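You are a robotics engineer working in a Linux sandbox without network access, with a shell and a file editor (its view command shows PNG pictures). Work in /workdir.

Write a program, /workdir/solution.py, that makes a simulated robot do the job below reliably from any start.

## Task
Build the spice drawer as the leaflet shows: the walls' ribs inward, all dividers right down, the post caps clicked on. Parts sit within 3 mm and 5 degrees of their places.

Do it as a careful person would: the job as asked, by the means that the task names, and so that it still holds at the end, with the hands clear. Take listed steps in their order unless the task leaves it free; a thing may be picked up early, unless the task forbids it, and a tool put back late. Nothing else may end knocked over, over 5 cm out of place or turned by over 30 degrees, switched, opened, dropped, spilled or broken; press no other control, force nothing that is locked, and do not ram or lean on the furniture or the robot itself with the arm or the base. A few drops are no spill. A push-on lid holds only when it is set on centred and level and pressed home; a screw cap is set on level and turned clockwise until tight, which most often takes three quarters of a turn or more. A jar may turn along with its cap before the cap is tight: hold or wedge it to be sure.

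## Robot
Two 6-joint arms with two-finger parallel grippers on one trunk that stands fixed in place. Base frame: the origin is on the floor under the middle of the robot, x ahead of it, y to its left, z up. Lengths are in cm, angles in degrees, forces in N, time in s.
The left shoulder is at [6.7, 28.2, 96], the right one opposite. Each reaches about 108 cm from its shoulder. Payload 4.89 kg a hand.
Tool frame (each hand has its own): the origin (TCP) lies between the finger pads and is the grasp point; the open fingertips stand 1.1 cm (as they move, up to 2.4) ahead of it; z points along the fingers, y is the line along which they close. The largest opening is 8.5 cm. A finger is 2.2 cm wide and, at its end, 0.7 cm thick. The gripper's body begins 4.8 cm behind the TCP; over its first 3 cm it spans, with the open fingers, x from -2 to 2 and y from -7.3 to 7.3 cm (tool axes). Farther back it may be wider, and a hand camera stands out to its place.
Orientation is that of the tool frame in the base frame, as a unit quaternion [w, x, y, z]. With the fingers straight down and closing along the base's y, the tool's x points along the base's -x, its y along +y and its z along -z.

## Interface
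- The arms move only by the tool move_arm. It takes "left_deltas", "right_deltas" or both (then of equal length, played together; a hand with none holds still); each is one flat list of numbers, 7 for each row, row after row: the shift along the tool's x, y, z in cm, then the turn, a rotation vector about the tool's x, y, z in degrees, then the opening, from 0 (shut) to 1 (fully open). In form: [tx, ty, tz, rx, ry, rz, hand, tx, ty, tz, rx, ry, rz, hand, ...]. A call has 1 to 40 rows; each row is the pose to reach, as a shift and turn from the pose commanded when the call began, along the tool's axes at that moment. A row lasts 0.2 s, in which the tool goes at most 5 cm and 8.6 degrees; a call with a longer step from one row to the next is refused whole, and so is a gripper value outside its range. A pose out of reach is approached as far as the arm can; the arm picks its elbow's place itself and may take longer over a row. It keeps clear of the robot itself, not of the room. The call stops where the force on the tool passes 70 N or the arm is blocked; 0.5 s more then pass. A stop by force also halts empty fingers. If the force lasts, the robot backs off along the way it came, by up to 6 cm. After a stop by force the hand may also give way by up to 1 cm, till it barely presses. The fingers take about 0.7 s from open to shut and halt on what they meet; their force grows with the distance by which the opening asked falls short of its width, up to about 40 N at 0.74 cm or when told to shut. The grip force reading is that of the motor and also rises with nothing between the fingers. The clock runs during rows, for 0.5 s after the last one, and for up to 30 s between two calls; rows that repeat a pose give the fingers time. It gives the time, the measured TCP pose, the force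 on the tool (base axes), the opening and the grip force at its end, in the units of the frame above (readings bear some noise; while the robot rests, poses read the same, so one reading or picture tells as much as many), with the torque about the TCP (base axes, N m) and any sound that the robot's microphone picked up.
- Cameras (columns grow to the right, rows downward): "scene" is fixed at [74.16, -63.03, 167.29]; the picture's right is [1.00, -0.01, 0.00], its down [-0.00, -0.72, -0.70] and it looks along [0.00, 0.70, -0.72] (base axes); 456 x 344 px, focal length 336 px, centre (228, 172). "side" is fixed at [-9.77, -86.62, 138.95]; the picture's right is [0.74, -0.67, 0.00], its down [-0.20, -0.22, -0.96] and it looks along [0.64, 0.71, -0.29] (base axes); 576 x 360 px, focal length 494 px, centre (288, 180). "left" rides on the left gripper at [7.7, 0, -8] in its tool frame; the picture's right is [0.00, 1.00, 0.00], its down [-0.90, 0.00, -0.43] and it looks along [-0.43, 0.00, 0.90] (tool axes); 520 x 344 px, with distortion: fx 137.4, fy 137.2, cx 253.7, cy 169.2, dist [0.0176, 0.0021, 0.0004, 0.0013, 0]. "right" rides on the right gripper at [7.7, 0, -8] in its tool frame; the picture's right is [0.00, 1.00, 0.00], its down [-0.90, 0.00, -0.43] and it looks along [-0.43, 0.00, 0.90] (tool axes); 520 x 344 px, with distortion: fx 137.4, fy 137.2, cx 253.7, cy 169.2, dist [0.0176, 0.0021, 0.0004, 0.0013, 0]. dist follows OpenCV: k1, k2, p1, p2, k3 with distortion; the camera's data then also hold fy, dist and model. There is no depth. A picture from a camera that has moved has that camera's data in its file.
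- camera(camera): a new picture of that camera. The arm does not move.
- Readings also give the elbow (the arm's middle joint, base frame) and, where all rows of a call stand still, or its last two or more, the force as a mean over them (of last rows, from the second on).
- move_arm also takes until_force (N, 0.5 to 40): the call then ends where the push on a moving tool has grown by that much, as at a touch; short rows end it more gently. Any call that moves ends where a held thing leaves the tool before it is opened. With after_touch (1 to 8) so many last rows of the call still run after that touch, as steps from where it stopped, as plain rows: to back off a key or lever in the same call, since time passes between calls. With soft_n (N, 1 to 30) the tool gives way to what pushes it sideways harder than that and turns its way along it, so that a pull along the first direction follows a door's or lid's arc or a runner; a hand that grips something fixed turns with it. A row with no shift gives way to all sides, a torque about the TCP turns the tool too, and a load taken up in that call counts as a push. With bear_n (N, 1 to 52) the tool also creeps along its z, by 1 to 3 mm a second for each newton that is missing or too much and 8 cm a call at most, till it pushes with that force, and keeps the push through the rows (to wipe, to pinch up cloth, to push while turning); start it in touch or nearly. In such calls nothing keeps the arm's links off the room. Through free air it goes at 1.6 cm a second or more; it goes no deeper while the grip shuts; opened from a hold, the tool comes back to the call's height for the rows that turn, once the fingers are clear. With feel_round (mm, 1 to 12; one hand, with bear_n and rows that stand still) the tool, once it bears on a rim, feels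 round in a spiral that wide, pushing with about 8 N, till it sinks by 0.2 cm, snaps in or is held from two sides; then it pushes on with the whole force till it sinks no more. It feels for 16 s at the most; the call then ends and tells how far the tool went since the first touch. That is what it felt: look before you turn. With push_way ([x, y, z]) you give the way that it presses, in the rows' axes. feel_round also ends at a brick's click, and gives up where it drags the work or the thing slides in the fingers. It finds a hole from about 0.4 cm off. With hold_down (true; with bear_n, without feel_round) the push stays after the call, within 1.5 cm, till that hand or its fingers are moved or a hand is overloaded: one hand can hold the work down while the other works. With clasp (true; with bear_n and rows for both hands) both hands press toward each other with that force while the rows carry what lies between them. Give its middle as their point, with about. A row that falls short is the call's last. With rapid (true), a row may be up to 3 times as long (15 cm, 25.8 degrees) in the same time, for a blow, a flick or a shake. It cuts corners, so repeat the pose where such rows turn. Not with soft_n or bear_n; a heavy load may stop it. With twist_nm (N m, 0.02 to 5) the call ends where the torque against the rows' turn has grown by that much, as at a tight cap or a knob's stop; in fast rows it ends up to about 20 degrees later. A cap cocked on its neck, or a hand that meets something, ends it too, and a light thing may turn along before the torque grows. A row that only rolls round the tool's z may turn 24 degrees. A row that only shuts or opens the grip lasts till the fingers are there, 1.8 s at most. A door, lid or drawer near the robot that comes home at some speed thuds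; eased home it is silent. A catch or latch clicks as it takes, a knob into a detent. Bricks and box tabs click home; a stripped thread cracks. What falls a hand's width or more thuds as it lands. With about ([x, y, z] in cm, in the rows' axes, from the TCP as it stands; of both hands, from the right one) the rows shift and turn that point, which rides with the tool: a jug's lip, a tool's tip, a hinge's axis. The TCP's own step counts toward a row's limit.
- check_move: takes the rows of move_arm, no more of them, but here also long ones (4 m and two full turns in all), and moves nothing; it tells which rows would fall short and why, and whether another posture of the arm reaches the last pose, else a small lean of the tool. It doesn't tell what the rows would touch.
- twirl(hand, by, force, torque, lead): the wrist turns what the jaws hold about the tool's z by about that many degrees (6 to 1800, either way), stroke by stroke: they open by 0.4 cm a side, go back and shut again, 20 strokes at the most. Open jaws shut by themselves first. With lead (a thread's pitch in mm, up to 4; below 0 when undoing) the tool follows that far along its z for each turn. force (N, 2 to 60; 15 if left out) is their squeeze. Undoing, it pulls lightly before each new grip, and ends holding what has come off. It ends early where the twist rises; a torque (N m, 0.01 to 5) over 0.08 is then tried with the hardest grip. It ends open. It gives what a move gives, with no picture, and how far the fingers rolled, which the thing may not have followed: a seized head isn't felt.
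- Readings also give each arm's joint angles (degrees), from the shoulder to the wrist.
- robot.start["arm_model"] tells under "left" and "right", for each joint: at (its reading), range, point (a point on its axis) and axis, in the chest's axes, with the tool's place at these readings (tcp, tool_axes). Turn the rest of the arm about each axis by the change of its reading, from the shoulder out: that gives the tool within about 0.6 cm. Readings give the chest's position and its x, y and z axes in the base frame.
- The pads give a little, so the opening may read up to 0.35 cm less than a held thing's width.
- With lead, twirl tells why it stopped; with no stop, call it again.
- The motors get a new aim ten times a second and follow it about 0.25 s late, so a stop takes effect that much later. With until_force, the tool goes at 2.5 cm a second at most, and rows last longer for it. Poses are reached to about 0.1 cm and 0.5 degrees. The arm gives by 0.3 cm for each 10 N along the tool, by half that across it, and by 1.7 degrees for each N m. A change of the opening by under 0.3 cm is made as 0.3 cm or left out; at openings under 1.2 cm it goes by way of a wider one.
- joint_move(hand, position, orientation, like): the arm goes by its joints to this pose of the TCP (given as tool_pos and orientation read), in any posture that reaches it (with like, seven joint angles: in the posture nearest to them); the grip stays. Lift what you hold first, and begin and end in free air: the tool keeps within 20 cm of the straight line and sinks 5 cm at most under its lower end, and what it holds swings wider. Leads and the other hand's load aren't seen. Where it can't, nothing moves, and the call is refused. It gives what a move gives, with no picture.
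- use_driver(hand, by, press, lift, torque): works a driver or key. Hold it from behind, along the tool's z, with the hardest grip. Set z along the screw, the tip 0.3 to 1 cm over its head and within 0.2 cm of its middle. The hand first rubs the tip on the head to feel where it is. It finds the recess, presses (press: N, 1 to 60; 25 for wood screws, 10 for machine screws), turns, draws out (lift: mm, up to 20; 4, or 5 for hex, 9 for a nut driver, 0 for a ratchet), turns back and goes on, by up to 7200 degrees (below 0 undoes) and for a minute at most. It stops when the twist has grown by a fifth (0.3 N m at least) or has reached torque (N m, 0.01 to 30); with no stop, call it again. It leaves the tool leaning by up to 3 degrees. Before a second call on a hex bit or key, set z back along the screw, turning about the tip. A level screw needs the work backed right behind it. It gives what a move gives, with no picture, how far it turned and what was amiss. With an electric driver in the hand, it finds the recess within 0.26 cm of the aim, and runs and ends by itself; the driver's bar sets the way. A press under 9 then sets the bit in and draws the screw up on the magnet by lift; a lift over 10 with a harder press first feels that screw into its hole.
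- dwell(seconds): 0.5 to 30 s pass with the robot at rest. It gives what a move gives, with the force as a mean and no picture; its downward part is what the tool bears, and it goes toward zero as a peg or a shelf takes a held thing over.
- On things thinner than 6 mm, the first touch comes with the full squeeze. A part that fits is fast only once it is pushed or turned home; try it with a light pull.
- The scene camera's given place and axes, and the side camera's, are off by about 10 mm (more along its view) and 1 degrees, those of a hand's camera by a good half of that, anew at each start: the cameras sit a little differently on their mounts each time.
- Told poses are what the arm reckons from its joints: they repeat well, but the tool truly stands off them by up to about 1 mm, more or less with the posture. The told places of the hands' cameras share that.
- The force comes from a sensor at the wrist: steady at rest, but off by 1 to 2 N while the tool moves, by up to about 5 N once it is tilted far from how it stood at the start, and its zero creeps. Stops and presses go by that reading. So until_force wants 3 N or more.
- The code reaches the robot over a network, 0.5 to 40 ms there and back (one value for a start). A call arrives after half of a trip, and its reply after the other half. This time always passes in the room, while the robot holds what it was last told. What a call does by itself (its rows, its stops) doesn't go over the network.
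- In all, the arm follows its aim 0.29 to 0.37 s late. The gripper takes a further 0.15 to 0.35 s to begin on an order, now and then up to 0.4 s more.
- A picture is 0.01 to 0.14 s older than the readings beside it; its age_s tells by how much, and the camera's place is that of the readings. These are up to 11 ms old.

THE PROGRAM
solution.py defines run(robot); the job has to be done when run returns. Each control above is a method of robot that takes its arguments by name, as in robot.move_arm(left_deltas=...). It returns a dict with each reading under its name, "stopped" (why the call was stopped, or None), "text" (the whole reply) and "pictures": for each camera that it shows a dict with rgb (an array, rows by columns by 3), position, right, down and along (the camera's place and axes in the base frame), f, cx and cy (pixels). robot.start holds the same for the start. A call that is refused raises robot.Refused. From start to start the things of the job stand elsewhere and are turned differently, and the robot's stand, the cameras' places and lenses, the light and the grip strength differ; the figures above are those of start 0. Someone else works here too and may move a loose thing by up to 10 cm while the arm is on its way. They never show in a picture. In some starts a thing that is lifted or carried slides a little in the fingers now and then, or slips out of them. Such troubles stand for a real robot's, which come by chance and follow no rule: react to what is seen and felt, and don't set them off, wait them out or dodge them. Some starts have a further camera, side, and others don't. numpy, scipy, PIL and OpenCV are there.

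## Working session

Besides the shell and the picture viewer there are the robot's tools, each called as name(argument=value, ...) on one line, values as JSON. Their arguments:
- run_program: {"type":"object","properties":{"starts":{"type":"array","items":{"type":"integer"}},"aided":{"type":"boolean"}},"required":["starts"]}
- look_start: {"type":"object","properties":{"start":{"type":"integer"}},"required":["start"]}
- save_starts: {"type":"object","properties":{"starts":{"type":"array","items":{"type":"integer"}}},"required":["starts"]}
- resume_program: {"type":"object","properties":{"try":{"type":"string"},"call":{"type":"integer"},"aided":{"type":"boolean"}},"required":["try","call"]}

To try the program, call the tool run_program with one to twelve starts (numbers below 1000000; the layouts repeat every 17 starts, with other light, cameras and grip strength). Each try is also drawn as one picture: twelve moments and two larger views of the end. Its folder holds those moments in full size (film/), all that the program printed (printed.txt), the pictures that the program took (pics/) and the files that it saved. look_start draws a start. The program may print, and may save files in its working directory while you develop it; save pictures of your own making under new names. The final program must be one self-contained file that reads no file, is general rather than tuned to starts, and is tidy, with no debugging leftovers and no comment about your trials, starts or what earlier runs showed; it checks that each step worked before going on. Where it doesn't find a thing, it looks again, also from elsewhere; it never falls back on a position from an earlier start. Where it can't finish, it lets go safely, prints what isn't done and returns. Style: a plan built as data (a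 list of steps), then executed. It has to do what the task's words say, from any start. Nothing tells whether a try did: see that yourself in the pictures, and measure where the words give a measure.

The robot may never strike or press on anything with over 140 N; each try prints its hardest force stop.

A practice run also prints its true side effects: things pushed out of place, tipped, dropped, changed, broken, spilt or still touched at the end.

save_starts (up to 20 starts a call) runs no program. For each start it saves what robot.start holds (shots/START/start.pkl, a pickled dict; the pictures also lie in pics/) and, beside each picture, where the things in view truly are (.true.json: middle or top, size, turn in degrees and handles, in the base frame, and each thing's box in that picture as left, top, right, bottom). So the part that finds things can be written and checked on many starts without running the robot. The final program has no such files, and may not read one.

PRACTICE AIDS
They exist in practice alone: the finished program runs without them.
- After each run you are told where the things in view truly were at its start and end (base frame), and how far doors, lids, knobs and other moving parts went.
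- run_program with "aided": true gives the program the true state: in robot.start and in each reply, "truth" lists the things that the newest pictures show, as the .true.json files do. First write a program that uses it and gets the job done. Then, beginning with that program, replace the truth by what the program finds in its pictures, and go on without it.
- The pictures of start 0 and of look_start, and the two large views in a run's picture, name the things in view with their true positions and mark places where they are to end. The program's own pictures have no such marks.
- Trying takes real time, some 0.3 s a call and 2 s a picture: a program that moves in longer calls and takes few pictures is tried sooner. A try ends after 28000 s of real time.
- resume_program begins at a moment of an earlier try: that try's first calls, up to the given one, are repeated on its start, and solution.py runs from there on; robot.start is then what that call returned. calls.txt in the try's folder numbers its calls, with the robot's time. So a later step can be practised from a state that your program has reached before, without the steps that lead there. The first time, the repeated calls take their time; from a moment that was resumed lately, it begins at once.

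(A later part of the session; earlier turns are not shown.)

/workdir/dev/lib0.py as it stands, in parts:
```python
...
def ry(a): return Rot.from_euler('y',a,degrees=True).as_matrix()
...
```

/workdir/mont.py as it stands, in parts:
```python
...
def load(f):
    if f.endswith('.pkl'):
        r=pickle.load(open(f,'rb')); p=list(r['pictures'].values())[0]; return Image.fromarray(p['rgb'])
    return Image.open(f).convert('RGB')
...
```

```bash
cd /workdir; python3 -c "
import json,glob,pickle
for s in (0,17,34,1003,1,18,3,20,37):
    seen={}
    for f in glob.glob(f'shots/{s}/pics/*.true.json'):
        for t in json.load(open(f))['things']:
            seen[(t['name'],tuple(t['centre']))]=t
    d=pickle.load(open(f'shots/{s}/start.pkl','rb'))
    p=d['pictures']
    print('start',s,d['left_tool_pos'],d['right_tool_pos'],[(c,p[c]['rgb'].shape[:2],p[c]['f']) for c in p],p['scene']['position'])
    for n in ('corner post','post cap'):
        print('  ',n,[ (*t['centre'],t['yaw'],t['tilt']) for k,t in sorted(seen.items()) if k[0]==n])
"
cat > dev/kin.py <<'E'
import numpy as np
from scipy.spatial.transform import Rotation as Rot
L1,L2,D4,D5,D6=42.5,39.2,13.3,10.0,24.2
def ik(side,p,R):
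    s=1 if side=='left' else -1
    z=R[:,2]; w=p-D6*z-np.array([6,42*s,96.0])
    r=np.hypot(w[0],w[1]); az=np.arctan2(w[1],w[0])+s*np.arcsin(D4/r)
    f=np.array([np.cos(az),np.sin(az),0]); n=np.array([-f[1],f[0],0])
    pitch=np.arctan2(z@f,-z[2]); a=f*np.cos(pitch)+np.array([0,0,np.sin(pitch)])
    u,v=(w-D5*a)@f,(w-D5*a)[2]; d=np.hypot(u,v)
    c=np.clip((d*d-L1*L1-L2*L2)/(2*L1*L2),-1,1); el=np.arccos(c)
    sh=np.arctan2(u,v)-np.arctan2(L2*np.sin(el),L1+L2*c)
    q5=np.pi/2+s*np.arcsin(z@n)
    q6=np.arctan2(-(R[:,1]@a),-(R[:,0]@a))
    return np.degrees([-s*az,sh,el,sh+el+pitch,q5,s*q6]),L1+L2-d
if __name__=='__main__':
    np.set_printoptions(precision=1,suppress=True)
    Q=lambda q:Rot.from_quat([q[1],q[2],q[3],q[0]]).as_matrix()
    print(ik('left',np.array([87.96,8,112.03]),Q([.215,0,.977,.001])),[15.6, 45.3, 38.7, 108.0, 96.6, 14.2])
    print(ik('right',np.array([84.02, -35.92, 103.98]),Q([0.001, 0.708, -0.707, -0.001])),[-5.4, 41.2, 48.4, 89.4, 90.0, -95.5])
    print(ik('left',np.array([59.97, 25.02, 118.08]),Q([0.571, 0.0, 0.821, -0.002])),[6.3, -4.6, 127.5, 192.5, 95.9, 2.4])
    rz=lambda a:Rot.from_euler('z',a,degrees=True).as_matrix(); ry=lambda a:Rot.from_euler('y',a,degrees=True).as_matrix()
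    DOWN=np.diag([-1.,1,-1])
    print(ik('left',np.array([107.46, 18.92, 114.77]),ry(-55)@DOWN))
    for x,y in ((89.3,3),(94.3,3),(94.3,-2)):
        print('far wall',x,y)
        for off in (0,4,8):
            print(off,[round(ik('left',np.array([x,abs(y)+off,106.5]),rz(-90)@ry(-t)@DOWN)[1],1) for t in (0,15,30,45,55,65,75)])
E
python3 dev/kin.py | sed 's/np.float64//g'
```

```text
start 0 [46.83, 30.72, 123.77] [53.27, -17.47, 118.38] [('scene', (344, 456), 335.7), ('right', (344, 520), 137.4), ('left', (344, 520), 137.4), ('side', (360, 576), 494.5)] [ 74.16 -63.03 167.29]
   corner post [(62.5, -12.4, 95.5, -6.0, 0), (63.8, -23.0, 95.9, -90.0, 0), (63.8, 39.0, 95.9, -90.0, 0), (64.7, 28.4, 95.5, -40.0, 0)]
   post cap [(65.9, 51.6, 91.6, 171.0, 0)]
start 17 [48.66, 27.83, 124.99] [44.83, -15.53, 123.13] [('scene', (344, 456), 344.3), ('right', (344, 520), 137.4), ('left', (344, 520), 137.4), ('side', (360, 576), 462.3)] [ 56.26  81.98 167.22]
   corner post [(62.5, -12.4, 95.5, -6.0, 0), (63.8, -23.0, 95.9, -90.0, 0), (63.8, 39.0, 95.9, -90.0, 0), (64.7, 28.4, 95.5, -40.0, 0)]
   post cap [(65.9, 51.6, 91.6, 171.0, 0)]
start 34 [47.91, 29.17, 117.79] [38.78, -58.24, 123.21] [('scene', (344, 456), 425.2), ('right', (344, 520), 137.4), ('left', (344, 520), 137.4), ('side', (360, 576), 494.5)] [ 23.99 -59.3  189.88]
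   corner post [(62.5, -12.3, 95.5, -6.0, 0), (63.8, -23.0, 95.9, -90.0, 0), (63.8, 39.0, 95.9, -90.0, 0), (64.7, 28.4, 95.5, -40.0, 0)]
   post cap [(65.9, 51.6, 91.6, 171.0, 0)]
start 1003 [54.28, 35.31, 115.46] [45.24, -14.19, 121.77] [('scene', (344, 456), 472.6), ('right', (344, 520), 137.4), ('left', (344, 520), 137.4), ('side', (360, 576), 494.5)] [ 29.39  86.8  203.97]
   corner post [(62.5, -12.4, 95.5, -6.0, 0), (63.8, -23.0, 95.9, -90.0, 0), (63.8, 39.0, 95.9, -90.0, 0), (64.7, 28.4, 95.5, -40.0, 0)]
   post cap [(65.9, 51.6, 91.6, 171.0, 0)]
start 1 [51.55, 21.88, 122.03] [42.78, -20.43, 124.65] [('scene', (344, 456), 367.4), ('right', (344, 520), 137.4), ('left', (344, 520), 137.4), ('side', (360, 576), 423.3)] [ 52.8   45.32 185.89]
   corner post [(67.1, 11.4, 93.3, -138.0, 74), (68.0, -45.3, 92.4, 0.0, 90), (69.8, 31.4, 95.5, -74.0, 0), (73.1, -27.9, 92.7, -71.0, 85)]
   post cap [(78.8, 38.2, 91.6, 70.0, 0)]
start 18 [53.27, 17.48, 118.93] [49.68, -25.97, 120.17] [('scene', (344, 456), 355.7), ('right', (344, 520), 137.4), ('left', (344, 520), 137.4), ('side', (360, 576), 476.6)] [ 55.62  57.62 176.16]
   corner post [(67.1, 11.4, 93.3, -138.0, 74), (68.0, -45.3, 92.4, 0.0, 90), (69.8, 31.4, 95.5, -74.0, 0), (73.1, -27.9, 92.7, -71.0, 85)]
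   post cap [(78.8, 38.2, 91.6, 70.0, 0)]
start 3 [52.45, 19.74, 115.78] [45.88, -11.9, 122.79] [('scene', (344, 456), 472.6), ('right', (344, 520), 137.4), ('left', (344, 520), 137.4), ('side', (360, 576), 433.4)] [ 41.6   75.45 209.91]
   corner post [(68.9, 22.3, 93.3, -162.0, 75), (70.6, -22.4, 92.8, -87.0, 83), (71.0, -27.5, 92.9, 0.0, 80), (72.0, 43.6, 95.5, 172.0, 0)]
   post cap [(66.1, 39.8, 91.6, -174.0, 0)]
start 20 [50.5, 24.54, 123.44] [38.65, -60.04, 120.57] [('scene', (344, 456), 409.1), ('right', (344, 520), 137.4), ('left', (344, 520), 137.4), ('side', (360, 576), 494.5)] [ 50.31  82.54 160.62]
   corner post [(68.9, 22.4, 93.3, -162.0, 75), (70.6, -22.4, 92.8, -87.0, 83), (71.0, -27.5, 92.9, 0.0, 80), (72.0, 43.6, 95.5, 172.0, 0)]
   post cap [(66.1, 39.9, 91.6, -174.0, 0)]
start 37 [52.33, 20.08, 117.65] [44.05, -17.44, 125.1] [('scene', (344, 456), 361.6), ('right', (344, 520), 137.4), ('left', (344, 520), 137.4), ('side', (360, 576), 494.5)] [ 55.38  58.61 181.28]
   corner post [(68.9, 22.3, 93.3, -162.0, 75), (70.6, -22.4, 92.8, -87.0, 83), (71.0, -27.5, 92.9, 0.0, 80), (72.0, 43.6, 95.5, 172.0, 0)]
   post cap [(66.1, 39.8, 91.6, -174.0, 0)]
(array([ 15.7,  45.3,  38.8, 108. ,  96.6,  14.3]), (4.62322735645202)) [15.6, 45.3, 38.7, 108.0, 96.6, 14.2]
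(array([ -5.3,  41.2,  48.5,  89.5,  90. , -95.4]), (7.191646586138631)) [-5.4, 41.2, 48.4, 89.4, 90.0, -95.5]
(array([  6.4,  -4.7, 127.5, 192.3,  95.8,   2.4]), (45.43056151433572)) [6.3, -4.6, 127.5, 192.5, 95.9, 2.4]
(array([  6.8,  72.6,   0. , 127.4,  95.5,   3.9]), (-0.0741888018933281))
far wall 89.3 3
0 [(-6.4), (-3.6), (-0.7), (2.0), (3.6), (5.1), (6.3)]
4 [(-4.9), (-2.3), (0.3), (2.7), (4.2), (5.5), (6.6)]
8 [(-3.6), (-1.3), (1.1), (3.3), (4.6), (5.7), (6.3)]
far wall 94.3 3
0 [(-10.7), (-8.0), (-5.2), (-2.7), (-1.1), (0.3), (1.4)]
4 [(-9.2), (-6.8), (-4.3), (-1.9), (-0.5), (0.7), (1.7)]
8 [(-7.9), (-5.7), (-3.5), (-1.4), (-0.1), (0.9), (1.5)]
far wall 94.3 -2
0 [(-11.1), (-8.3), (-5.5), (-2.9), (-1.3), (0.1), (1.3)]
4 [(-9.6), (-7.1), (-4.5), (-2.1), (-0.6), (0.6), (1.7)]
8 [(-8.2), (-6.0), (-3.7), (-1.5), (-0.2), (0.9), (1.6)]
```

```bash
cd /workdir; cat > dev/lib1.py <<'E'
import numpy as np, pickle, time, cv2
from scipy.spatial.transform import Rotation as Rot
np.set_printoptions(precision=3,suppress=True,linewidth=150)
def quat_R(q): return Rot.from_quat([q[1],q[2],q[3],q[0]]).as_matrix()
def rz(a): return Rot.from_euler('z',a,degrees=True).as_matrix()
def ry(a): return Rot.from_euler('y',a,degrees=True).as_matrix()
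def rx(a): return Rot.from_euler('x',a,degrees=True).as_matrix()
DOWN=np.diag([-1.,1.,-1.])
L1,L2,D4,D5,D6=42.5,39.2,13.3,10.0,24.2
def ik(side,p,R):
    s=1 if side=='left' else -1
    z=R[:,2]; w=p-D6*z-np.array([6,42*s,96.0])
    r=np.hypot(w[0],w[1]); az=np.arctan2(w[1],w[0])+s*np.arcsin(D4/r)
    f=np.array([np.cos(az),np.sin(az),0]); n=np.array([-f[1],f[0],0])
    pitch=np.arctan2(z@f,-z[2]); a=f*np.cos(pitch)+np.array([0,0,np.sin(pitch)])
    u,v=(w-D5*a)@f,(w-D5*a)[2]; d=np.hypot(u,v)
    return L1+L2-d
class Arm:
    def __init__(s,robot,name):
        s.robot,s.name=robot,name; s.r=robot.start; s.sync(); s.open=min(1,s.r[name+'_finger_gap']/8.5)
    def sync(s):
        s.p=np.array(s.r[s.name+'_tool_pos']); s.R=quat_R(s.r[s.name+'_orientation'])
    def get(s,k): return np.array(s.r[s.name+'_'+k])
    def show(s,tag=''):
        extra=[l for l in s.r['text'].split('\n') if not l.startswith(('left_','right_','chest','clock','left joints','right joints'))]
        print(tag,s.get('tool_pos'),s.get('orientation'),'F',s.get('wrist_force'),'T',s.get('ft_torque'),'gap',s.get('finger_gap'),s.get('finger_force'),'t',s.r['clock'],s.r['stopped'],extra)
    def rows(s,rows,**kw):
        s.r=s.robot.move_arm(**{s.name+'_deltas':[float(x) for r in rows for x in r]},**kw); s.open=rows[-1][6]; s.sync(); return s.r
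    def rel(s,d,w=(0,0,0),n=1,hold=0,**kw):
        d=s.R.T@np.array(d,float); w=s.R.T@np.array(w,float)
        return s.rows([[*(d*min(k,n)/n),*(w*min(k,n)/n),s.open] for k in range(1,n+1+hold)],**kw)
    def grip(s,cm): return s.rows([[0,0,0,0,0,0,cm/8.5]]*3)
    def go(s,p=None,R=None,o=None,step=4.0,turn=8.0,hold=0,**kw):
        p=s.p if p is None else np.array(p,float); R=s.R if R is None else R; o=s.open if o is None else o/8.5
        if ik(s.name,p,R)<0.3: print('UNREACHABLE',p); raise SystemExit
        while True:
            d=s.R.T@(p-s.p); w=Rot.from_matrix(s.R.T@R).as_rotvec(degrees=True)
            n=max(1,int(np.ceil(max(np.linalg.norm(d)/step,np.linalg.norm(w)/turn))))
            m=min(n,40-hold)
            rows=[[*(d*k/n),*(w*k/n),o] for k in range(1,m+1)]
            if m==n: rows+=[rows[-1]]*hold
            s.rows(rows,**kw)
            if s.r['stopped'] or m==n:
                if np.linalg.norm(s.p-p)>1 and not kw: s.show('SHORT')
                return s.r
    def snap(s,tag):
        r=s.robot.camera(camera=s.name); r['arm']={k:v for k,v in s.r.items() if k!='pictures'}
        pickle.dump(r,open(f'{tag}.pkl','wb')); return r
CAMP=np.array([7.7,0,-8.]); CAMA=np.array([-.4294,0,.9031])
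def viewpose(target,dist,R,ax=CAMA):
    return np.array(target)-R@(CAMP+np.array(ax)/np.linalg.norm(ax)*dist)
E
cat dev/lib1.py > solution.py; cat >> solution.py <<'E'
def run(robot):
    L=Arm(robot,'left'); Rr=Arm(robot,'right')
    cx,cy=77.3,8
    for A,B,s in ((L,Rr,1),(Rr,L,-1)):
        B.go([50,-s*45,118],DOWN)
        A.go([68,cy+s*10,112],DOWN)
        k=0
        for yaw,tilt,pos in [(0,0,(70,0,108)),(0,-15,(70,0,107)),(60,0,(72,-6,106)),(90,-15,(77,-4,106)),(-60,0,(72,6,106)),(-90,-15,(77,4,106)),(-90,20,(77,8,108)),(0,25,(74,0,110)),(0,0,(70,12,104)),(0,0,(70,-12,104)),(0,15,(84,12,100)),(0,15,(84,-12,100))]:
            p=np.array(pos)+[0,cy,0]; R=rz(yaw*s)@ry(-tilt)@DOWN
            if yaw: p[1]=cy+s*pos[1]
            if ik(A.name,p,R)<0.5: print('skip',k); k+=1; continue
            A.go(p,R,hold=1); print(p,A.p-p,Rot.from_matrix(A.R@R.T).as_rotvec(degrees=True)); A.snap(f'cal_{A.name}{k}'); k+=1
        A.go([70,cy,110],DOWN)
    Rr.go([50,-45,118],DOWN)
    L.go([72,cy,100],DOWN,o=0); L.grip(0); L.show('closed'); L.snap('closed')
    L.go([72,cy,96]); L.rel([0,0,-3],n=15,until_force=5); L.show('touch base')
    L.rel([0,0,0],hold=2); L.show('still')
    L.rel([0,0,-.3],hold=2); L.show('down .3')
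    L.rel([0,0,-.3],hold=2); L.show('down .3')
    L.rel([0,0,2],hold=2); L.show('up 2')
    L.go([60.5,cy,97]); L.rel([0,0,-5],n=25,until_force=5); L.show('touch table')
    L.rel([0,0,.4],hold=2); L.show('up .4')
    L.rel([3,0,0],n=15,until_force=15); L.show('push base')
    L.rel([-1,0,3],hold=2); L.show('up')
    L.go([70,cy,108],DOWN,o=8.5,hold=3); L.snap('after')
E
```

```text
(no output)
```

run_program(starts=[0], aided=true)

```text
start 0: the program ran to its end; ended at 88 s after 59 calls; force stops 0; side effects: none; picture: runs/006_start0/film.png
truly, at the start (base frame, cm): corner post middle [64.7, 28.4, 95.5], turned -40.0 degrees; corner post middle [62.5, -12.4, 95.5], turned -6.0 degrees; corner post middle [63.8, 39.0, 95.9], turned -90.0 degrees; corner post middle [63.8, -23.0, 95.9], turned -90.0 degrees; long wall middle [84.3, 40.6, 95.1], turned 0.0 degrees; short wall middle [84.3, -28.3, 95.1], turned 180.0 degrees; long wall middle [84.3, 44.2, 95.1], turned 0.0 degrees; short wall middle [84.3, -31.9, 95.1], turned 180.0 degrees; long divider middle [84.3, 29.5, 94.1], turned 0.0 degrees; long divider middle [84.3, 33.1, 94.1], turned 0.0 degrees; long divider middle [84.3, 36.7, 94.1], turned 0.0 degrees; cross divider middle [84.3, -13.5, 94.1], turned 0.0 degrees; cross divider middle [84.3, -17.1, 94.1], turned 0.0 degrees; cross divider middle [84.3, -20.7, 94.1], turned 0.0 degrees; cross divider middle [84.3, -24.3, 94.1], turned 0.0 degrees; post cap middle [65.9, 51.6, 91.6], turned 171.0 degrees
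truly, at the end (base frame, cm): corner post middle [64.7, 28.4, 95.5], turned -40.0 degrees; corner post middle [62.5, -12.4, 95.5], turned -6.0 degrees; corner post middle [63.8, 39.0, 95.9], turned -90.0 degrees; corner post middle [63.8, -23.0, 95.9], turned -90.0 degrees; long wall middle [84.3, 40.6, 95.1], turned 0.0 degrees; short wall middle [84.3, -28.3, 95.1], turned 180.0 degrees; long wall middle [84.3, 44.2, 95.1], turned 0.0 degrees; short wall middle [84.3, -31.9, 95.1], turned 180.0 degrees; long divider middle [84.3, 29.5, 94.1], turned 0.0 degrees; long divider middle [84.3, 33.1, 94.1], turned 0.0 degrees; long divider middle [84.3, 36.7, 94.1], turned 0.0 degrees; cross divider middle [84.3, -13.5, 94.1], turned 0.0 degrees; cross divider middle [84.3, -17.1, 94.1], turned 0.0 degrees; cross divider middle [84.3, -20.7, 94.1], turned 0.0 degrees; cross divider middle [84.3, -24.3, 94.1], turned 0.0 degrees; post cap middle [65.9, 51.6, 91.6], turned 171.0 degrees
0.087]
[ 70  20 104] [-0.03 -0.06  0.  ] [-0.229  0.    -0.229]
[ 70  -4 104] [ 0.09 -0.01 -0.12] [0.115 0.    0.458]
[ 84  20 100] [0.18 0.03 0.01] [-0.084  0.182 -0.242]
[ 84  -4 100] [-0.06 -0.06  0.01] [ 0.144 -0.174 -0.212]
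[ 70   8 108] [-0.1   0.07  0.01] [-0.115  0.     0.   ]
skip 1
skip 2
skip 3
[ 72   2 106] [ 0.07 -0.02  0.05] [0.256 0.015 0.257]
skip 5
[ 77   0 108] [-0.04 -0.03  0.02] [-0.289 -0.146 -0.108]
[ 74   8 110] [-0.02  0.02  0.02] [-0.05  -0.182  0.224]
skip 8
[ 70  -4 104] [-0.05 -0.02  0.04] [ 0.344  0.229 -0.229]
skip 10
[ 84  -4 100] [-0.01 -0.03 -0.06] [-0.084  0.182 -0.242]
closed [72.04  8.14 99.65] [ 0.    -0.001  1.     0.004] F [0.1 0.1 0.2] T [-0.02  0.02  0.  ] gap 0.0 31.5 t 65.4 None []
touch base [72.02  7.95 94.95] [-0.003 -0.001  1.     0.003] F [0.7 0.2 0.7] T [-0.04  0.1   0.01] gap 0.0 31.3 t 68.6 stopped in row 8 (left hand): the force on the tool changed by as much as was asked; the commanded pose now lies on the row's line, as far along as the tool got ["stopped in row 8 (left hand): the force on the tool changed by as much as was asked; the commanded pose now lies on the row's line, as far along as the tool got"]
still [72.01  7.95 94.95] [-0.003 -0.001  1.     0.003] F [0.9 0.1 0.6] T [-0.03  0.12  0.02] gap 0.0 30.5 t 69.8 None []
down .3 [72.01  7.95 94.95] [-0.001 -0.001  1.     0.004] F [-0.3  0.9  6.3] T [-0.07  0.1   0.02] gap 0.0 31.1 t 71.1 None []
down .3 [72.01  7.95 94.95] [ 0.    -0.001  1.     0.003] F [-1.4  1.6 12.1] T [-0.11  0.01  0.02] gap 0.0 31.2 t 72.3 None []
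up 2 [71.96  7.93 96.34] [-0.003 -0.001  1.     0.004] F [ 0.   0.1 -0.4] T [-0.02  0.    0.  ] gap 0.0 30.8 t 73.6 None []
touch table [60.52  8.04 93.35] [-0.003 -0.001  1.     0.004] F [0.1 0.3 1.3] T [-0.05  0.02  0.01] gap 0.0 31.0 t 79.4 stopped in row 20 (left hand): the force on the tool changed by as much as was asked; the commanded pose now lies on the row's line, as far along as the tool got ["stopped in row 20 (left hand): the force on the tool changed by as much as was asked; the commanded pose now lies on the row's line, as far along as the tool got"]
up .4 [60.48  8.04 93.74] [-0.003 -0.001  1.     0.004] F [ 0.3  0.5 -0.1] T [-0.09  0.05  0.02] gap 0.0 31.0 t 80.7 None []
push base [63.34  8.05 93.79] [-0.004 -0.001  1.     0.003] F [-5.7  0.6  1. ] T [-0.15  0.    0.01] gap 0.0 30.3 t 84.3 None []
up [62.51  8.08 96.72] [-0.003 -0.001  1.     0.003] F [0.1 0.7 0.1] T [-0.1   0.02  0.  ] gap 0.0 30.5 t 85.6 None []
```

```bash
cd /workdir; cat > dev/geo.py <<'E'
import numpy as np, cv2
from scipy.spatial.transform import Rotation as Rot
def pose(R=None,p=(0,0,0)):
    T=np.eye(4); T[:3,3]=p
    if R is not None: T[:3,:3]=R
    return T
def rot(v): return cv2.Rodrigues(np.radians(np.asarray(v,float)))[0]
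def twist(x): return pose(rot(x[3:6]),x[:3])
def inv(T): return pose(T[:3,:3].T,-T[:3,:3].T@T[:3,3])
def apply(T,P): return P@T[:3,:3].T+T[:3,3]
class View:
    def __init__(s,pic,fix=None):
        s.told=pose(np.column_stack([pic['right'],pic['down'],pic['along']]),pic['position'])
        u,_,v=np.linalg.svd(s.told[:3,:3]); s.told[:3,:3]=u@v
        s.T=s.told if fix is None else s.told@fix
        s.f=np.array([pic['f'],pic.get('fy',pic['f'])]); s.c=np.array([pic['cx'],pic['cy']]); s.dist=np.array(pic.get('dist',np.zeros(5)))
        s.rgb=pic['rgb']; s.img=pic['rgb'].astype(np.float32)
    def project(s,P,T=None):
        T=s.T if T is None else T
        c=(P-T[:3,3])@T[:3,:3]; z=np.maximum(c[...,2],1e-3); x,y=c[...,0]/z,c[...,1]/z
        k1,k2,p1,p2,k3=s.dist; r=np.minimum(x*x+y*y,9); g=1+r*(k1+r*(k2+r*k3))
        return np.stack([x*g+2*p1*x*y+p2*(r+2*x*x),y*g+p1*(r+2*y*y)+2*p2*x*y],-1)*s.f+s.c
    def sample(s,uv):
        uv=uv.astype(np.float32); return cv2.remap(s.img,uv[...,0],uv[...,1],cv2.INTER_CUBIC,borderMode=cv2.BORDER_REPLICATE)
def hidden(eye,P,boxes):
    out=np.zeros(len(P),bool)
    for T,h in boxes:
        o=(eye-T[:3,3])@T[:3,:3]; d=(P-eye)@T[:3,:3]; d[np.abs(d)<1e-9]=1e-9
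        a,b=(-h-o)/d,(h-o)/d; t0,t1=np.minimum(a,b).max(1),np.maximum(a,b).min(1)
        out|=(t0<t1)&(t0<1)&(t1>0)
    return out
def seg(a,b,n,m=0.15):
    a,b=np.array(a,float),np.array(b,float); L=np.linalg.norm(b-a); t=np.linspace(m/L,1-m/L,n)[:,None]
    return np.hstack([a+(b-a)*t,np.tile((b-a)/L,(n,1))])
def loop(pts,n,m=.15): return np.vstack([seg(pts[i-1],pts[i],n,m) for i in range(len(pts))])
def rect(cx,cy,a,b,z,n,m=.15): return loop([(cx-a,cy-b,z),(cx+a,cy-b,z),(cx+a,cy+b,z),(cx-a,cy+b,z)],n,m)
def match(view,uv,n,reach,floor=6):
    k=np.arange(-reach-1,reach+1.01,.5)
    prof=view.sample(uv[:,None]+k[None,:,None]*n[:,None])
    g=np.linalg.norm(prof[:,2:]-prof[:,:-2],axis=2)
    peak=(g[:,1:-1]>=g[:,:-2])&(g[:,1:-1]>g[:,2:])
    w=g[:,1:-1]*peak*np.exp(-.5*(k[2:-2]/reach)**2)
    i=w.argmax(1)+1; r=np.arange(len(uv)); a,b,c=g[r,i-1],g[r,i],g[r,i+1]
    off=k[i+1]+.25*(a-c)/np.minimum(a-2*b+c,-1e-6)
    return off,np.where(w.max(1)>floor,b,0)
def fit(make,x0,sigma,reaches,verbose=False):
    """make(x) -> list of (view, camT, world samples Nx6, boxes)"""
    x=np.array(x0,float); sigma=np.array(sigma,float)
    for reach in reaches:
        M=[]
        for view,T,E,boxes in make(x):
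            uv=view.project(E[:,:3],T); t=view.project(E[:,:3]+.01*E[:,3:],T)-uv; t/=np.linalg.norm(t,axis=1)[:,None]+1e-12
            h,w=view.rgb.shape[:2]
            ok=(uv>4).all(1)&(uv[:,0]<w-5)&(uv[:,1]<h-5)&~hidden(T[:3,3],E[:,:3],boxes)
            i=np.flatnonzero(ok); n=np.c_[-t[i,1],t[i,0]]
            if len(i)==0: M.append((i,n,np.zeros(0))); continue
            off,g=match(view,uv[i],n,reach); k=g>0
            M.append((i[k],n[k],((uv[i]*n).sum(1)+off)[k]))
        res=lambda x: np.concatenate([(v.project(E[i,:3],T)*n).sum(1)-c for (v,T,E,_),(i,n,c) in zip(make(x),M)])
        r=res(x); J=np.column_stack([(res(x+e*1e-3)-r)/1e-3 for e in np.eye(len(x))]); d=np.zeros(len(x))
        for _ in range(6):
            e=r+J@d; w=1/(1+(e/(.2*reach))**2)/.5**2
            H=J.T@(J*w[:,None])+np.diag(sigma**-2.); d=-np.linalg.solve(H,J.T@(w*r)+(x-x0)/sigma**2)
        x=x+d
        if verbose: print(reach,len(r),np.median(abs(e)).round(3),x.round(3))
    return x,np.sqrt(np.diag(np.linalg.inv(H))),M,res(x)
def draw(view,T,E,boxes,s=3,im=None,col=(255,0,0)):
    if im is None: im=cv2.resize(view.rgb,None,fx=s,fy=s,interpolation=cv2.INTER_CUBIC)
    uv=view.project(E[:,:3],T)[~hidden(T[:3,3],E[:,:3],boxes)]
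    for u in uv: 
        if abs(u).max()<2000: cv2.circle(im,tuple(int(round(a)) for a in (u+.5)*s-.5),1,col,-1)
    return im
MOUNT=None
def gripper_boxes(Tt,gap):
    tip=np.sqrt(5.75**2-(gap/2-.55)**2)-3.3; g=gap/2; B=[]
    def box(x,y0,y1,z0,z1): B.append((Tt@pose(p=(0,(y0+y1)/2,(z0+z1)/2)),np.array([x,abs(y1-y0)/2,(z1-z0)/2])))
    for s in (-1,1):
        box(1.5,s*(g-.5),s*(g+1.4),tip-4,tip+.5); box(2.3,s*max(g-2.5,0),s*7.8,-9,tip-2.4)
    box(3.8,-4,4,-14,-5.5)
    return B
def toolT(r,side): 
    q=r['arm'][side+'_orientation']; return pose(Rot.from_quat([*q[1:],q[0]]).as_matrix(),r['arm'][side+'_tool_pos'])
E
cat > dev/t_cal.py <<'E'
import sys,glob,pickle; sys.path.insert(0,'dev')
from geo import *
from PIL import Image
np.set_printoptions(precision=3,suppress=True,linewidth=170)
for side in ('left','right'):
    V=[]
    for f in sorted(glob.glob(f'runs/006_start0/cal_{side}*.pkl')):
        r=pickle.load(open(f,'rb')); v=View(r['pictures'][side]); v.tool=toolT(r,side); v.gb=gripper_boxes(v.tool,8.5); V.append(v)
    print(inv(V[0].tool)@V[0].told)
    def make(x):
        B=pose(rot([0,0,x[9]]),x[6:9]); a,b,hx,hy,h=x[10:15]
        E=np.vstack([rect(0,0,a,b,0,25,.5)]+[rect(i*hx,j*hy,h,h,0,3,.35) for i in(-1,1) for j in(-1,1)])
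        E=np.hstack([apply(B,E[:,:3]),E[:,3:]@B[:3,:3].T])
        for v in V: v.c=np.array([253.7,169.2])+x[15:17]; v.f=np.array([137.4,137.2])*(1+x[17]/100)
        return [(v,v.told@twist(x),E,v.gb) for v in V]
    x0=np.r_[np.zeros(6),77.3,8,92.6,0,14,17,12,15,.7,0,0,0]
    x,sd,M,r=fit(make,x0,[1]*3+[1]*3+[2,2,2,2]+[.01]*5+[.001]*3,[10,8,6,4,3])
    for sg in ([.001]*3,[2,2,1]):
        x,sd,M,r=fit(make,x,[1]*3+[1]*3+[2,2,2,2]+[1]*5+sg,[3,2,2,1.5]); print(side,x,'\n',sd,np.median(abs(r)),len(r))
    k=0
    for (v,T,E,b),(i,n,c) in zip(make(x),M):
        e=r[k:k+len(i)];k+=len(i); print(len(i),np.median(abs(e)).round(2),np.linalg.lstsq(n,e,rcond=None)[0])
    ims=[draw(*m,s=2) for m in make(x)[:4]]
    Image.fromarray(np.vstack([np.hstack(ims[:2]),np.hstack(ims[2:])])).save(f'v/{side}.png')
E
python3 dev/t_cal.py
```

```text
[[-0.001 -0.903 -0.431  7.746]
 [ 1.    -0.001 -0.002 -0.05 ]
 [ 0.001 -0.431  0.903 -7.955]
 [ 0.     0.     0.     1.   ]]
left [-0.657 -0.231 -0.201 -0.057  0.572 -0.484 77.144  7.845 92.567 -0.101 13.823 16.816 11.982 14.994  0.675 -0.    -0.    -0.   ] 
 [0.01  0.016 0.017 0.03  0.017 0.019 0.006 0.005 0.018 0.024 0.008 0.008 0.009 0.009 0.005 0.001 0.001 0.001] 0.11484582412642652 1076
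left [-0.69  -0.239 -0.174  0.002  0.548 -0.464 77.146  7.844 92.562 -0.117 13.826 16.818 11.985 14.996  0.675 -0.298 -0.205 -0.099] 
 [0.017 0.025 0.036 0.06  0.019 0.021 0.006 0.005 0.021 0.024 0.009 0.008 0.009 0.009 0.005 0.119 0.179 0.183] 0.10575482917187173 1081
90 0.07 [0.017 0.126]
72 0.09 [-0.04  -0.005]
69 0.13 [ 0.129 -0.063]
69 0.13 [ 0.125 -0.029]
93 0.09 [ 0.064 -0.057]
75 0.08 [-0.045 -0.017]
97 0.12 [-0.056  0.091]
74 0.11 [-0.145 -0.043]
114 0.11 [0.057 0.006]
122 0.13 [-0.086  0.018]
111 0.11 [0.084 0.25 ]
95 0.15 [ 0.075 -0.194]
[[-0.002 -0.903 -0.43   7.75 ]
 [ 1.    -0.002 -0.001 -0.026]
 [-0.    -0.43   0.903 -7.99 ]
 [ 0.     0.     0.     1.   ]]
right [ 0.407 -0.28   0.776  0.892  0.449 -0.381 77.21   7.866 92.662 -0.073 13.796 16.78  11.95  14.956  0.667 -0.    -0.     0.   ] 
 [0.016 0.022 0.024 0.032 0.029 0.03  0.01  0.01  0.033 0.035 0.014 0.015 0.014 0.015 0.006 0.001 0.001 0.001] 0.13993153952525006 623
right [ 0.38  -0.309  0.697  0.772  0.401 -0.369 77.211  7.861 92.641 -0.08  13.797 16.78  11.953 14.956  0.671 -0.315  0.17   0.452] 
 [0.025 0.033 0.055 0.09  0.038 0.032 0.01  0.011 0.037 0.035 0.014 0.017 0.015 0.016 0.006 0.151 0.248 0.279] 0.1352690197775246 624
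90 0.16 [-0.097  0.037]
69 0.14 [-0.059 -0.117]
104 0.12 [0.028 0.026]
129 0.13 [-0.026  0.011]
121 0.17 [0.104 0.012]
111 0.1 [0.028 0.011]
```

View /workdir/v/left.png

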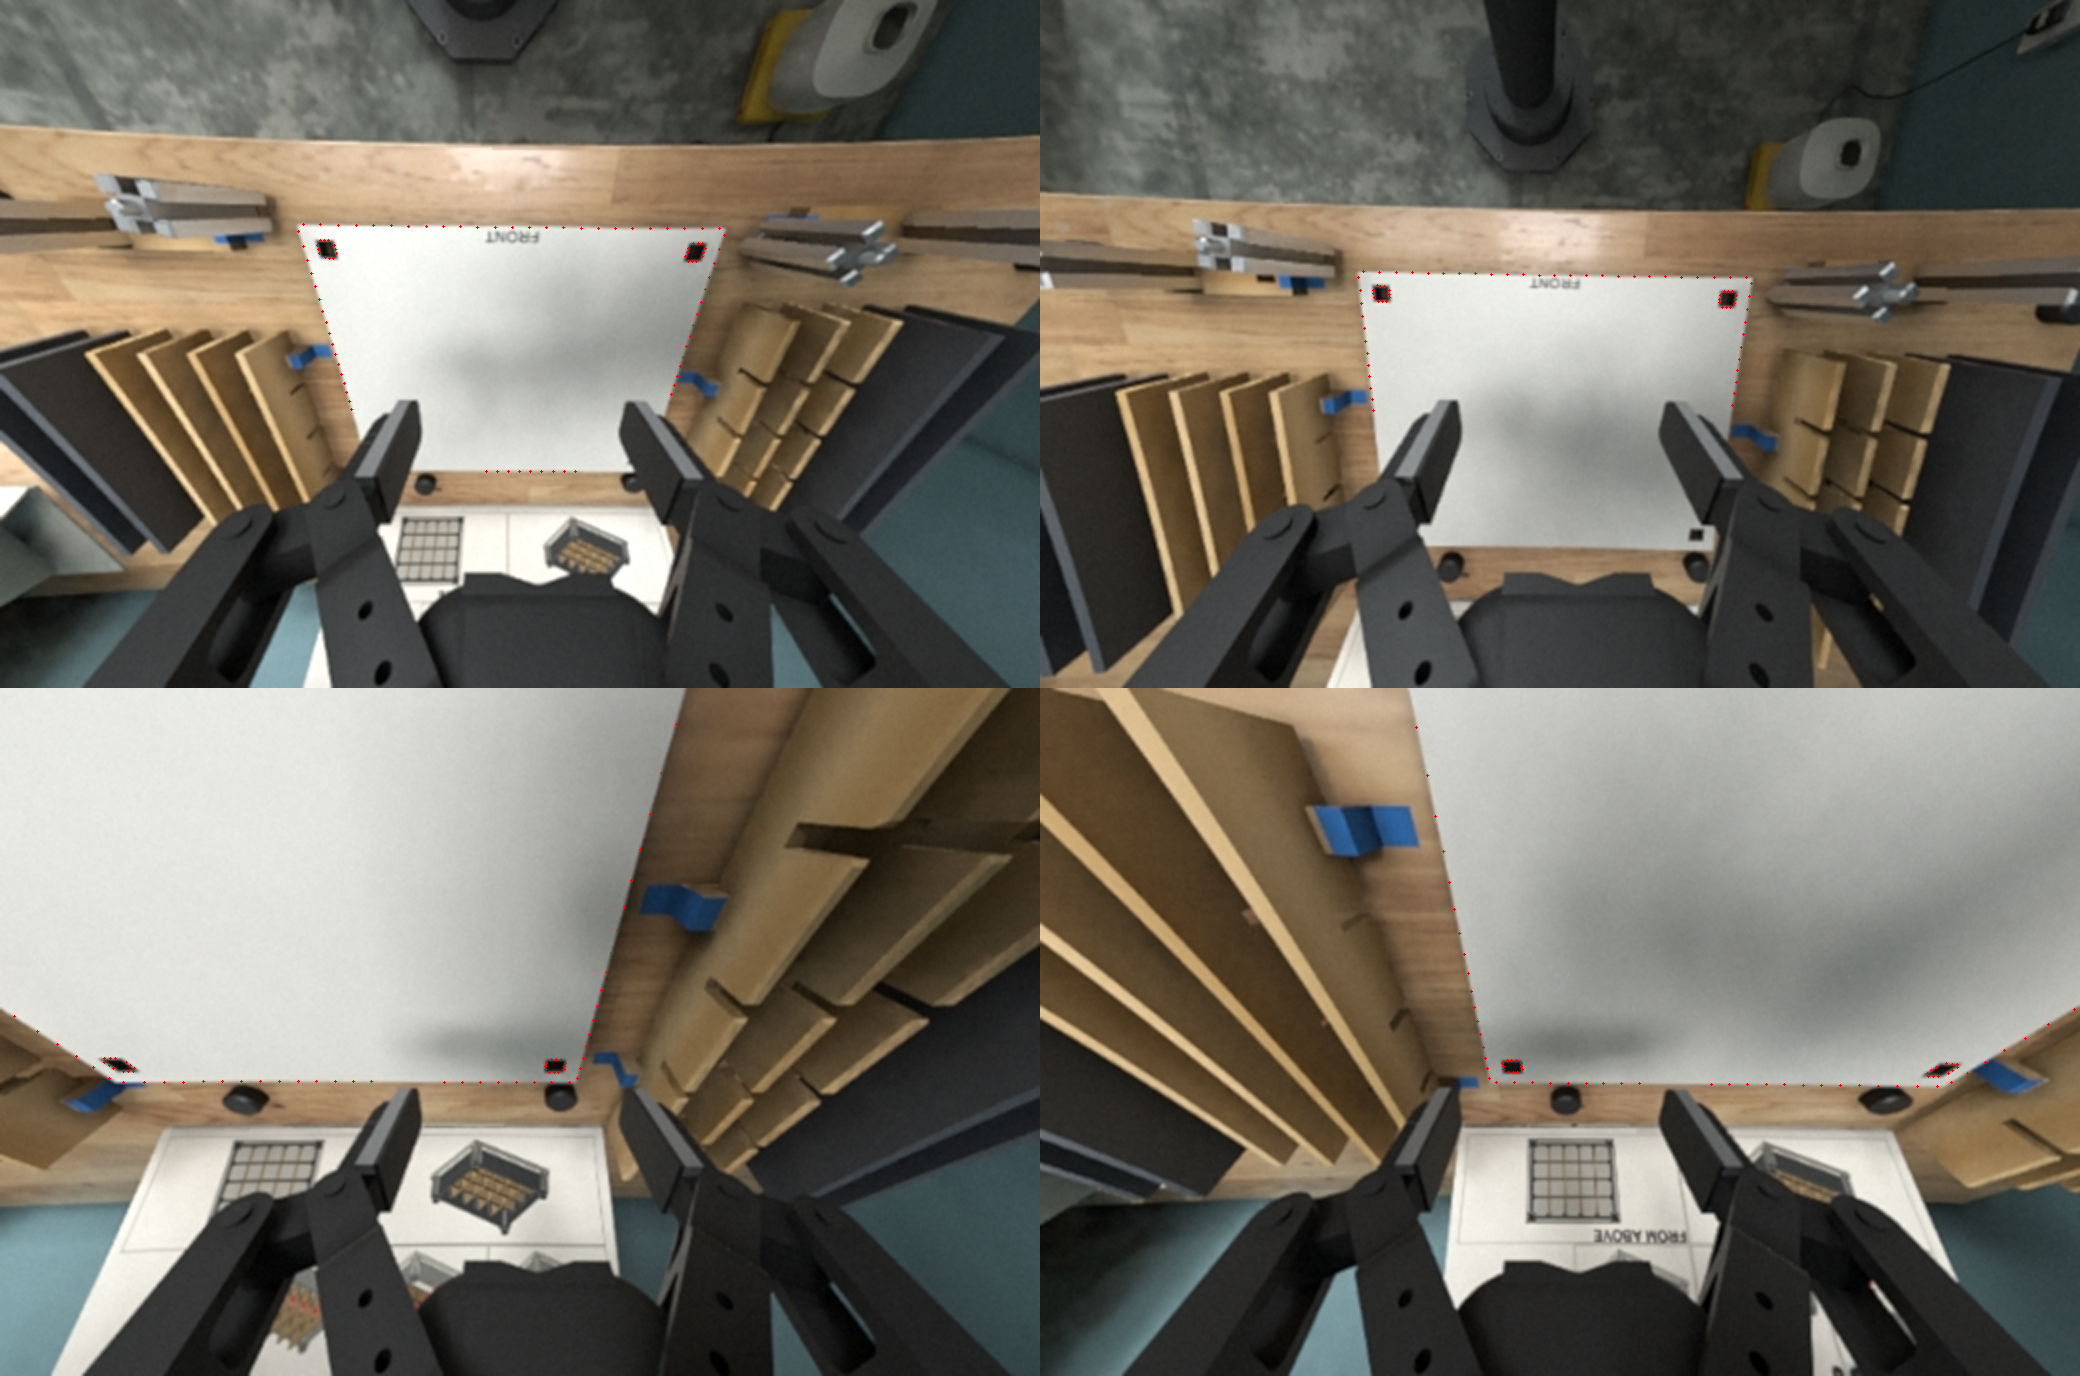

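```bash
cd /workdir; python3 - <<'E'
s=open('dev/lib1.py').read()
old=s[s.index("    def rows(s"):s.index("    def rel(s")]
new='''    def mp(s): return np.array(s.r[s.name+'_tool_pos'])
    def mR(s): return quat_R(s.r[s.name+'_orientation'])
    def rows(s,rows,**kw):
        s.r=s.robot.move_arm(**{s.name+'_deltas':[float(x) for r in rows for x in r]},**kw); s.open=rows[-1][6]
        d=np.array(rows[-1][:3]); w=np.array(rows[-1][3:6]); k=1
        if s.r['stopped'] and d@d>0: k=(s.mp()-s.p)@s.R@d/(d@d)
        s.p=s.p+s.R@d*k; s.R=s.R@Rot.from_rotvec(w*k,degrees=True).as_matrix()
        if np.linalg.norm(s.p-s.mp())>2.5: s.show('LOST'); s.sync()
        return s.r
    def fine(s,p=None,R=None,n=3,tag=None):
        p=s.p.copy() if p is None else np.array(p,float); R=s.R.copy() if R is None else R
        for i in range(n+1):
            e=p-s.mp(); w=Rot.from_matrix(R@s.mR().T).as_rotvec(degrees=True)
            if tag: print(tag,i,e,w)
            if i==n or (abs(e).max()<.015 and abs(w).max()<.13): break
            s.rel(e,w,hold=1)
'''
open('dev/lib1.py','w').write(s.replace(old,new))
E
cat dev/lib1.py > solution.py; cat >> solution.py <<'E'
def run(robot):
    L=Arm(robot,'left'); Rr=Arm(robot,'right')
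    cx,cy=77.15,7.85
    Rr.go([58,-25,112],DOWN)
    L.go([63.7,38.9,108],DOWN,o=5,hold=1); L.fine(tag='a')
    L.go([63.7,38.9,98.5],hold=1); L.fine([63.7,38.9,98.5],DOWN,tag='b'); L.snap('pre'); L.grip(0); L.show('post gripped');L.snap('gripped')
    L.go([63.7,38.9,101],step=.5,hold=2); L.show('lifted')
    L.go([63.7,38.9,109]); L.go([68,12,109]); L.go([68,12,106],rz(-90)@DOWN,hold=2); L.show('shown'); L.snap('own')
    V=rz(90)@ry(-55)@DOWN
    Rr.go([66,-8,106],V); Rr.go([68,3,104],V,hold=2); Rr.show('view'); Rr.snap('post1')
    Rr.go([68,6,103],V,hold=2); Rr.show('view'); Rr.snap('post2')
    L.go([68,12,108],rz(-45)@DOWN,hold=2);Rr.snap('post3')
    Rr.go([66,-3,106],V)
    L.go([cx-12,cy+15,104],DOWN); L.go([cx-12,cy+15,100],DOWN,hold=1); L.fine([cx-12,cy+15,100],DOWN,tag='c'); L.snap('above')
    Rr.go([66,10,103],V,hold=2);Rr.snap('above_r')
    L.rel([0,0,-2],n=15,until_force=4); L.show('insert')
    L.rel([0,0,-.2],hold=2); L.show('press')
    L.rel([0,0,-.6],hold=2); L.show('press')
    L.rel([0,0,-.6],hold=2); L.show('press'); Rr.snap('in_r')
    L.rel([0,0,1.3],hold=2); L.show('ease')
    L.grip(5); L.show('open'); Rr.snap('free_r')
    L.rel([0,0,8],n=3); 
    L.go([cx-12+7.7,cy+15,103],DOWN,hold=2); L.snap('top')
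    Rr.go([58,-15,112],V)
    # wall
    L.go([84.2,40.6,104],DOWN,o=3,hold=1); L.go([84.2,40.6,98.5],hold=1); L.grip(0); L.show('wall gripped'); L.snap('wall_own')
    L.go([84.2,40.6,101],step=.5,hold=2); L.show('lifted'); L.go([82,40.6,108],hold=2); L.show('lifted')
    L.go([72,25,109],rz(-90)@DOWN);L.go([72,14,109],rz(-170)@DOWN,hold=2); L.show('wall shown'); L.snap('wall_own2')
    Rr.go([66,0,108],V,hold=2); Rr.snap('wall1'); Rr.go([64,5,108],V,hold=2); Rr.snap('wall2'); Rr.go([76,4,108],V,hold=2); Rr.snap('wall3')
    L.show('wall held')
E
```

```text
(no output)
```

run_program(starts=[0], aided=true)

```text
start 0: the program ran to its end; ended at 74 s after 60 calls; force stops 0; side effects: spice long wall is still touched; picture: runs/007_start0/film.png
truly, at the start (base frame, cm): corner post middle [64.7, 28.4, 95.5], turned -40.0 degrees; corner post middle [62.5, -12.4, 95.5], turned -6.0 degrees; corner post middle [63.8, 39.0, 95.9], turned -90.0 degrees; corner post middle [63.8, -23.0, 95.9], turned -90.0 degrees; long wall middle [84.3, 40.6, 95.1], turned 0.0 degrees; short wall middle [84.3, -28.3, 95.1], turned 180.0 degrees; long wall middle [84.3, 44.2, 95.1], turned 0.0 degrees; short wall middle [84.3, -31.9, 95.1], turned 180.0 degrees; long divider middle [84.3, 29.5, 94.1], turned 0.0 degrees; long divider middle [84.3, 33.1, 94.1], turned 0.0 degrees; long divider middle [84.3, 36.7, 94.1], turned 0.0 degrees; cross divider middle [84.3, -13.5, 94.1], turned 0.0 degrees; cross divider middle [84.3, -17.1, 94.1], turned 0.0 degrees; cross divider middle [84.3, -20.7, 94.1], turned 0.0 degrees; cross divider middle [84.3, -24.3, 94.1], turned 0.0 degrees; post cap middle [65.9, 51.6, 91.6], turned 171.0 degrees
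truly, at the end (base frame, cm): corner post middle [64.7, 28.4, 95.5], turned -40.0 degrees; corner post middle [62.5, -12.4, 95.5], turned -6.0 degrees; corner post middle [65.2, 22.9, 95.9], turned -90.0 degrees; corner post middle [63.8, -23.0, 95.9], turned -90.0 degrees; long wall middle [72.0, 13.7, 105.6], turned -170.0 degrees; short wall middle [84.3, -28.3, 95.1], turned 180.0 degrees; long wall middle [84.3, 44.4, 95.1], turned 0.0 degrees; short wall middle [84.3, -31.9, 95.1], turned 180.0 degrees; long divider middle [84.3, 29.5, 94.1], turned 0.0 degrees; long divider middle [84.3, 33.1, 94.1], turned 0.0 degrees; long divider middle [84.3, 36.7, 94.1], turned 0.0 degrees; cross divider middle [84.3, -13.5, 94.1], turned 0.0 degrees; cross divider middle [84.3, -17.1, 94.1], turned 0.0 degrees; cross divider middle [84.3, -20.7, 94.1], turned 0.0 degrees; cross divider middle [84.3, -24.3, 94.1], turned 0.0 degrees; post cap middle [65.9, 51.6, 91.6], turned 171.0 degrees
 [-0.001 -0.003  1.     0.   ] F [0.3 0.4 0.8] T [-0.1   0.07  0.01] gap 2.81 40.5 t 13.2 None []
lifted [ 63.71  38.89 100.97] [ 0.    -0.003  1.     0.   ] F [-0.1  0.2 -0.9] T [-0.04 -0.01 -0.01] gap 2.81 39.4 t 15.5 None []
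shown [ 67.98  11.97 105.97] [-0.002  0.707  0.708 -0.001] F [-0.2  0.7  0.7] T [-0.1  -0.03  0.  ] gap 2.81 39.7 t 22.3 None []
view [ 67.98   3.05 103.94] [-0.327  0.628 -0.627 -0.326] F [ 0.8 -1.8  0. ] T [0.15 0.05 0.02] gap 8.51 0.1 t 27.2 None []
view [ 67.92   6.03 103.  ] [-0.327  0.628 -0.627 -0.326] F [ 0.9 -1.2 -0.3] T [0.14 0.05 0.04] gap 8.51 0.0 t 28.5 None []
c 0 [0.03 0.01 0.02] [-0.115 -0.229 -0.115]
c 1 [ 0.04  0.03 -0.08] [-0.115  0.344 -0.115]
c 2 [-0.06 -0.09  0.03] [ 0.    -0.229  0.344]
c 3 [0.03 0.03 0.05] [ 0.    -0.229 -0.115]
insert [65.19 22.87 99.44] [-0.001 -0.001  1.     0.001] F [ 0.8  0.8 -0.6] T [-0.09 -0.07  0.01] gap 2.81 39.9 t 42.1 stopped in row 7 (left hand): the force on the tool changed by as much as was asked; the commanded pose now lies on the row's line, as far along as the tool got ["stopped in row 7 (left hand): the force on the tool changed by as much as was asked; the commanded pose now lies on the row's line, as far along as the tool got"]
press [65.21 22.89 99.26] [-0.001 -0.001  1.    -0.001] F [ 0.9  1.4 -0.6] T [0.12 0.07 0.  ] gap 2.81 39.2 t 43.4 None []
press [65.19 22.86 98.69] [-0.001 -0.001  1.     0.001] F [0.5 3.7 0.7] T [ 0.1   0.04 -0.01] gap 2.81 39.5 t 44.6 None []
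press [65.17 22.88 98.43] [ 0.    -0.001  1.     0.   ] F [-1.7  3.6  8.9] T [ 0.18 -0.02  0.  ] gap 2.81 39.6 t 45.9 None []
ease [65.15 22.86 99.32] [-0.001 -0.001  1.    -0.001] F [ 0.6  1.5 -1.1] T [ 0.05  0.08 -0.01] gap 2.81 39.9 t 47.2 None []
open [65.15 22.86 99.33] [-0.001 -0.001  1.    -0.002] F [ 0.6  0.5 -0.3] T [-0.09  0.1  -0.01] gap 5.02 0.0 t 48.9 None []
wall gripped [84.17 40.34 98.48] [ 0.     0.     1.    -0.003] F [ 0.4 -3.7  1. ] T [-0.36 -0.03  0.  ] gap 0.8 39.8 t 59.1 None []
lifted [ 84.16  40.6  100.98] [0.    0.    1.    0.001] F [ 1.   0.9 -2.3] T [-0.15  0.14 -0.01] gap 0.8 39.9 t 61.2 None []
lifted [ 82.02  40.6  107.99] [0.    0.    1.    0.001] F [ 0.5  0.4 -1.3] T [-0.06  0.07 -0.01] gap 0.8 40.2 t 62.6 None []
wall shown [ 72.01  13.99 109.02] [-0.002  0.996  0.089  0.   ] F [ 0.   0.7 -1.4] T [-0.11  0.01  0.  ] gap 0.8 39.5 t 68.9 None []
wall held [ 72.01  13.99 109.02] [-0.002  0.996  0.089  0.   ] F [ 0.   0.7 -1.4] T [-0.11  0.01  0.  ] gap 0.8 39.5 t 68.9 None []
```

```bash
cd /workdir/runs/007_start0; head -14 printed.txt | cut -c1-150; python3 - <<'E'
import pickle
from PIL import Image
ims=[Image.fromarray(list(pickle.load(open(f+'.pkl','rb'))['pictures'].values())[0]['rgb']).rotate(180) for f in ['post2','above_r','gripped','top','wall2','wall_own2']]
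W=Image.new('RGB',(936*2,619*3))
for k,i in enumerate(ims): W.paste(i.resize((936,619),Image.BICUBIC),((k%2)*936,(k//2)*619))
W.save('../../v/a.png')
E
```

```text
a 0 [ 0.   -0.01 -0.03] [ 0.    -0.115  0.115]
a 1 [ 0.   -0.02 -0.02] [0.    0.    0.115]
a 2 [ 0.   -0.02 -0.02] [ 0.     0.    -0.344]
a 3 [0.02 0.01 0.07] [0.    0.    0.115]
b 0 [ 0.03  0.   -0.01] [ 0.    -0.115  0.115]
b 1 [ 0.01  0.   -0.03] [0.    0.    0.115]
b 2 [ 0.01  0.   -0.03] [0.    0.    0.115]
b 3 [-0.08  0.01  0.09] [ 0.     0.    -0.344]
post gripped [63.78 38.89 98.42] [-0.001 -0.003  1.     0.   ] F [0.3 0.4 0.8] T [-0.1   0.07  0.01] gap 2.81 40.5 t 13.2 None []
lifted [ 63.71  38.89 100.97] [ 0.    -0.003  1.     0.   ] F [-0.1  0.2 -0.9] T [-0.04 -0.01 -0.01] gap 2.81 39.4 t 15.5 None []
shown [ 67.98  11.97 105.97] [-0.002  0.707  0.708 -0.001] F [-0.2  0.7  0.7] T [-0.1  -0.03  0.  ] gap 2.81 39.7 t 22.3 None []
view [ 67.98   3.05 103.94] [-0.327  0.628 -0.627 -0.326] F [ 0.8 -1.8  0. ] T [0.15 0.05 0.02] gap 8.51 0.1 t 27.2 None []
view [ 67.92   6.03 103.  ] [-0.327  0.628 -0.627 -0.326] F [ 0.9 -1.2 -0.3] T [0.14 0.05 0.04] gap 8.51 0.0 t 28.5 None []
c 0 [0.03 0.01 0.02] [-0.115 -0.229 -0.115]
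```

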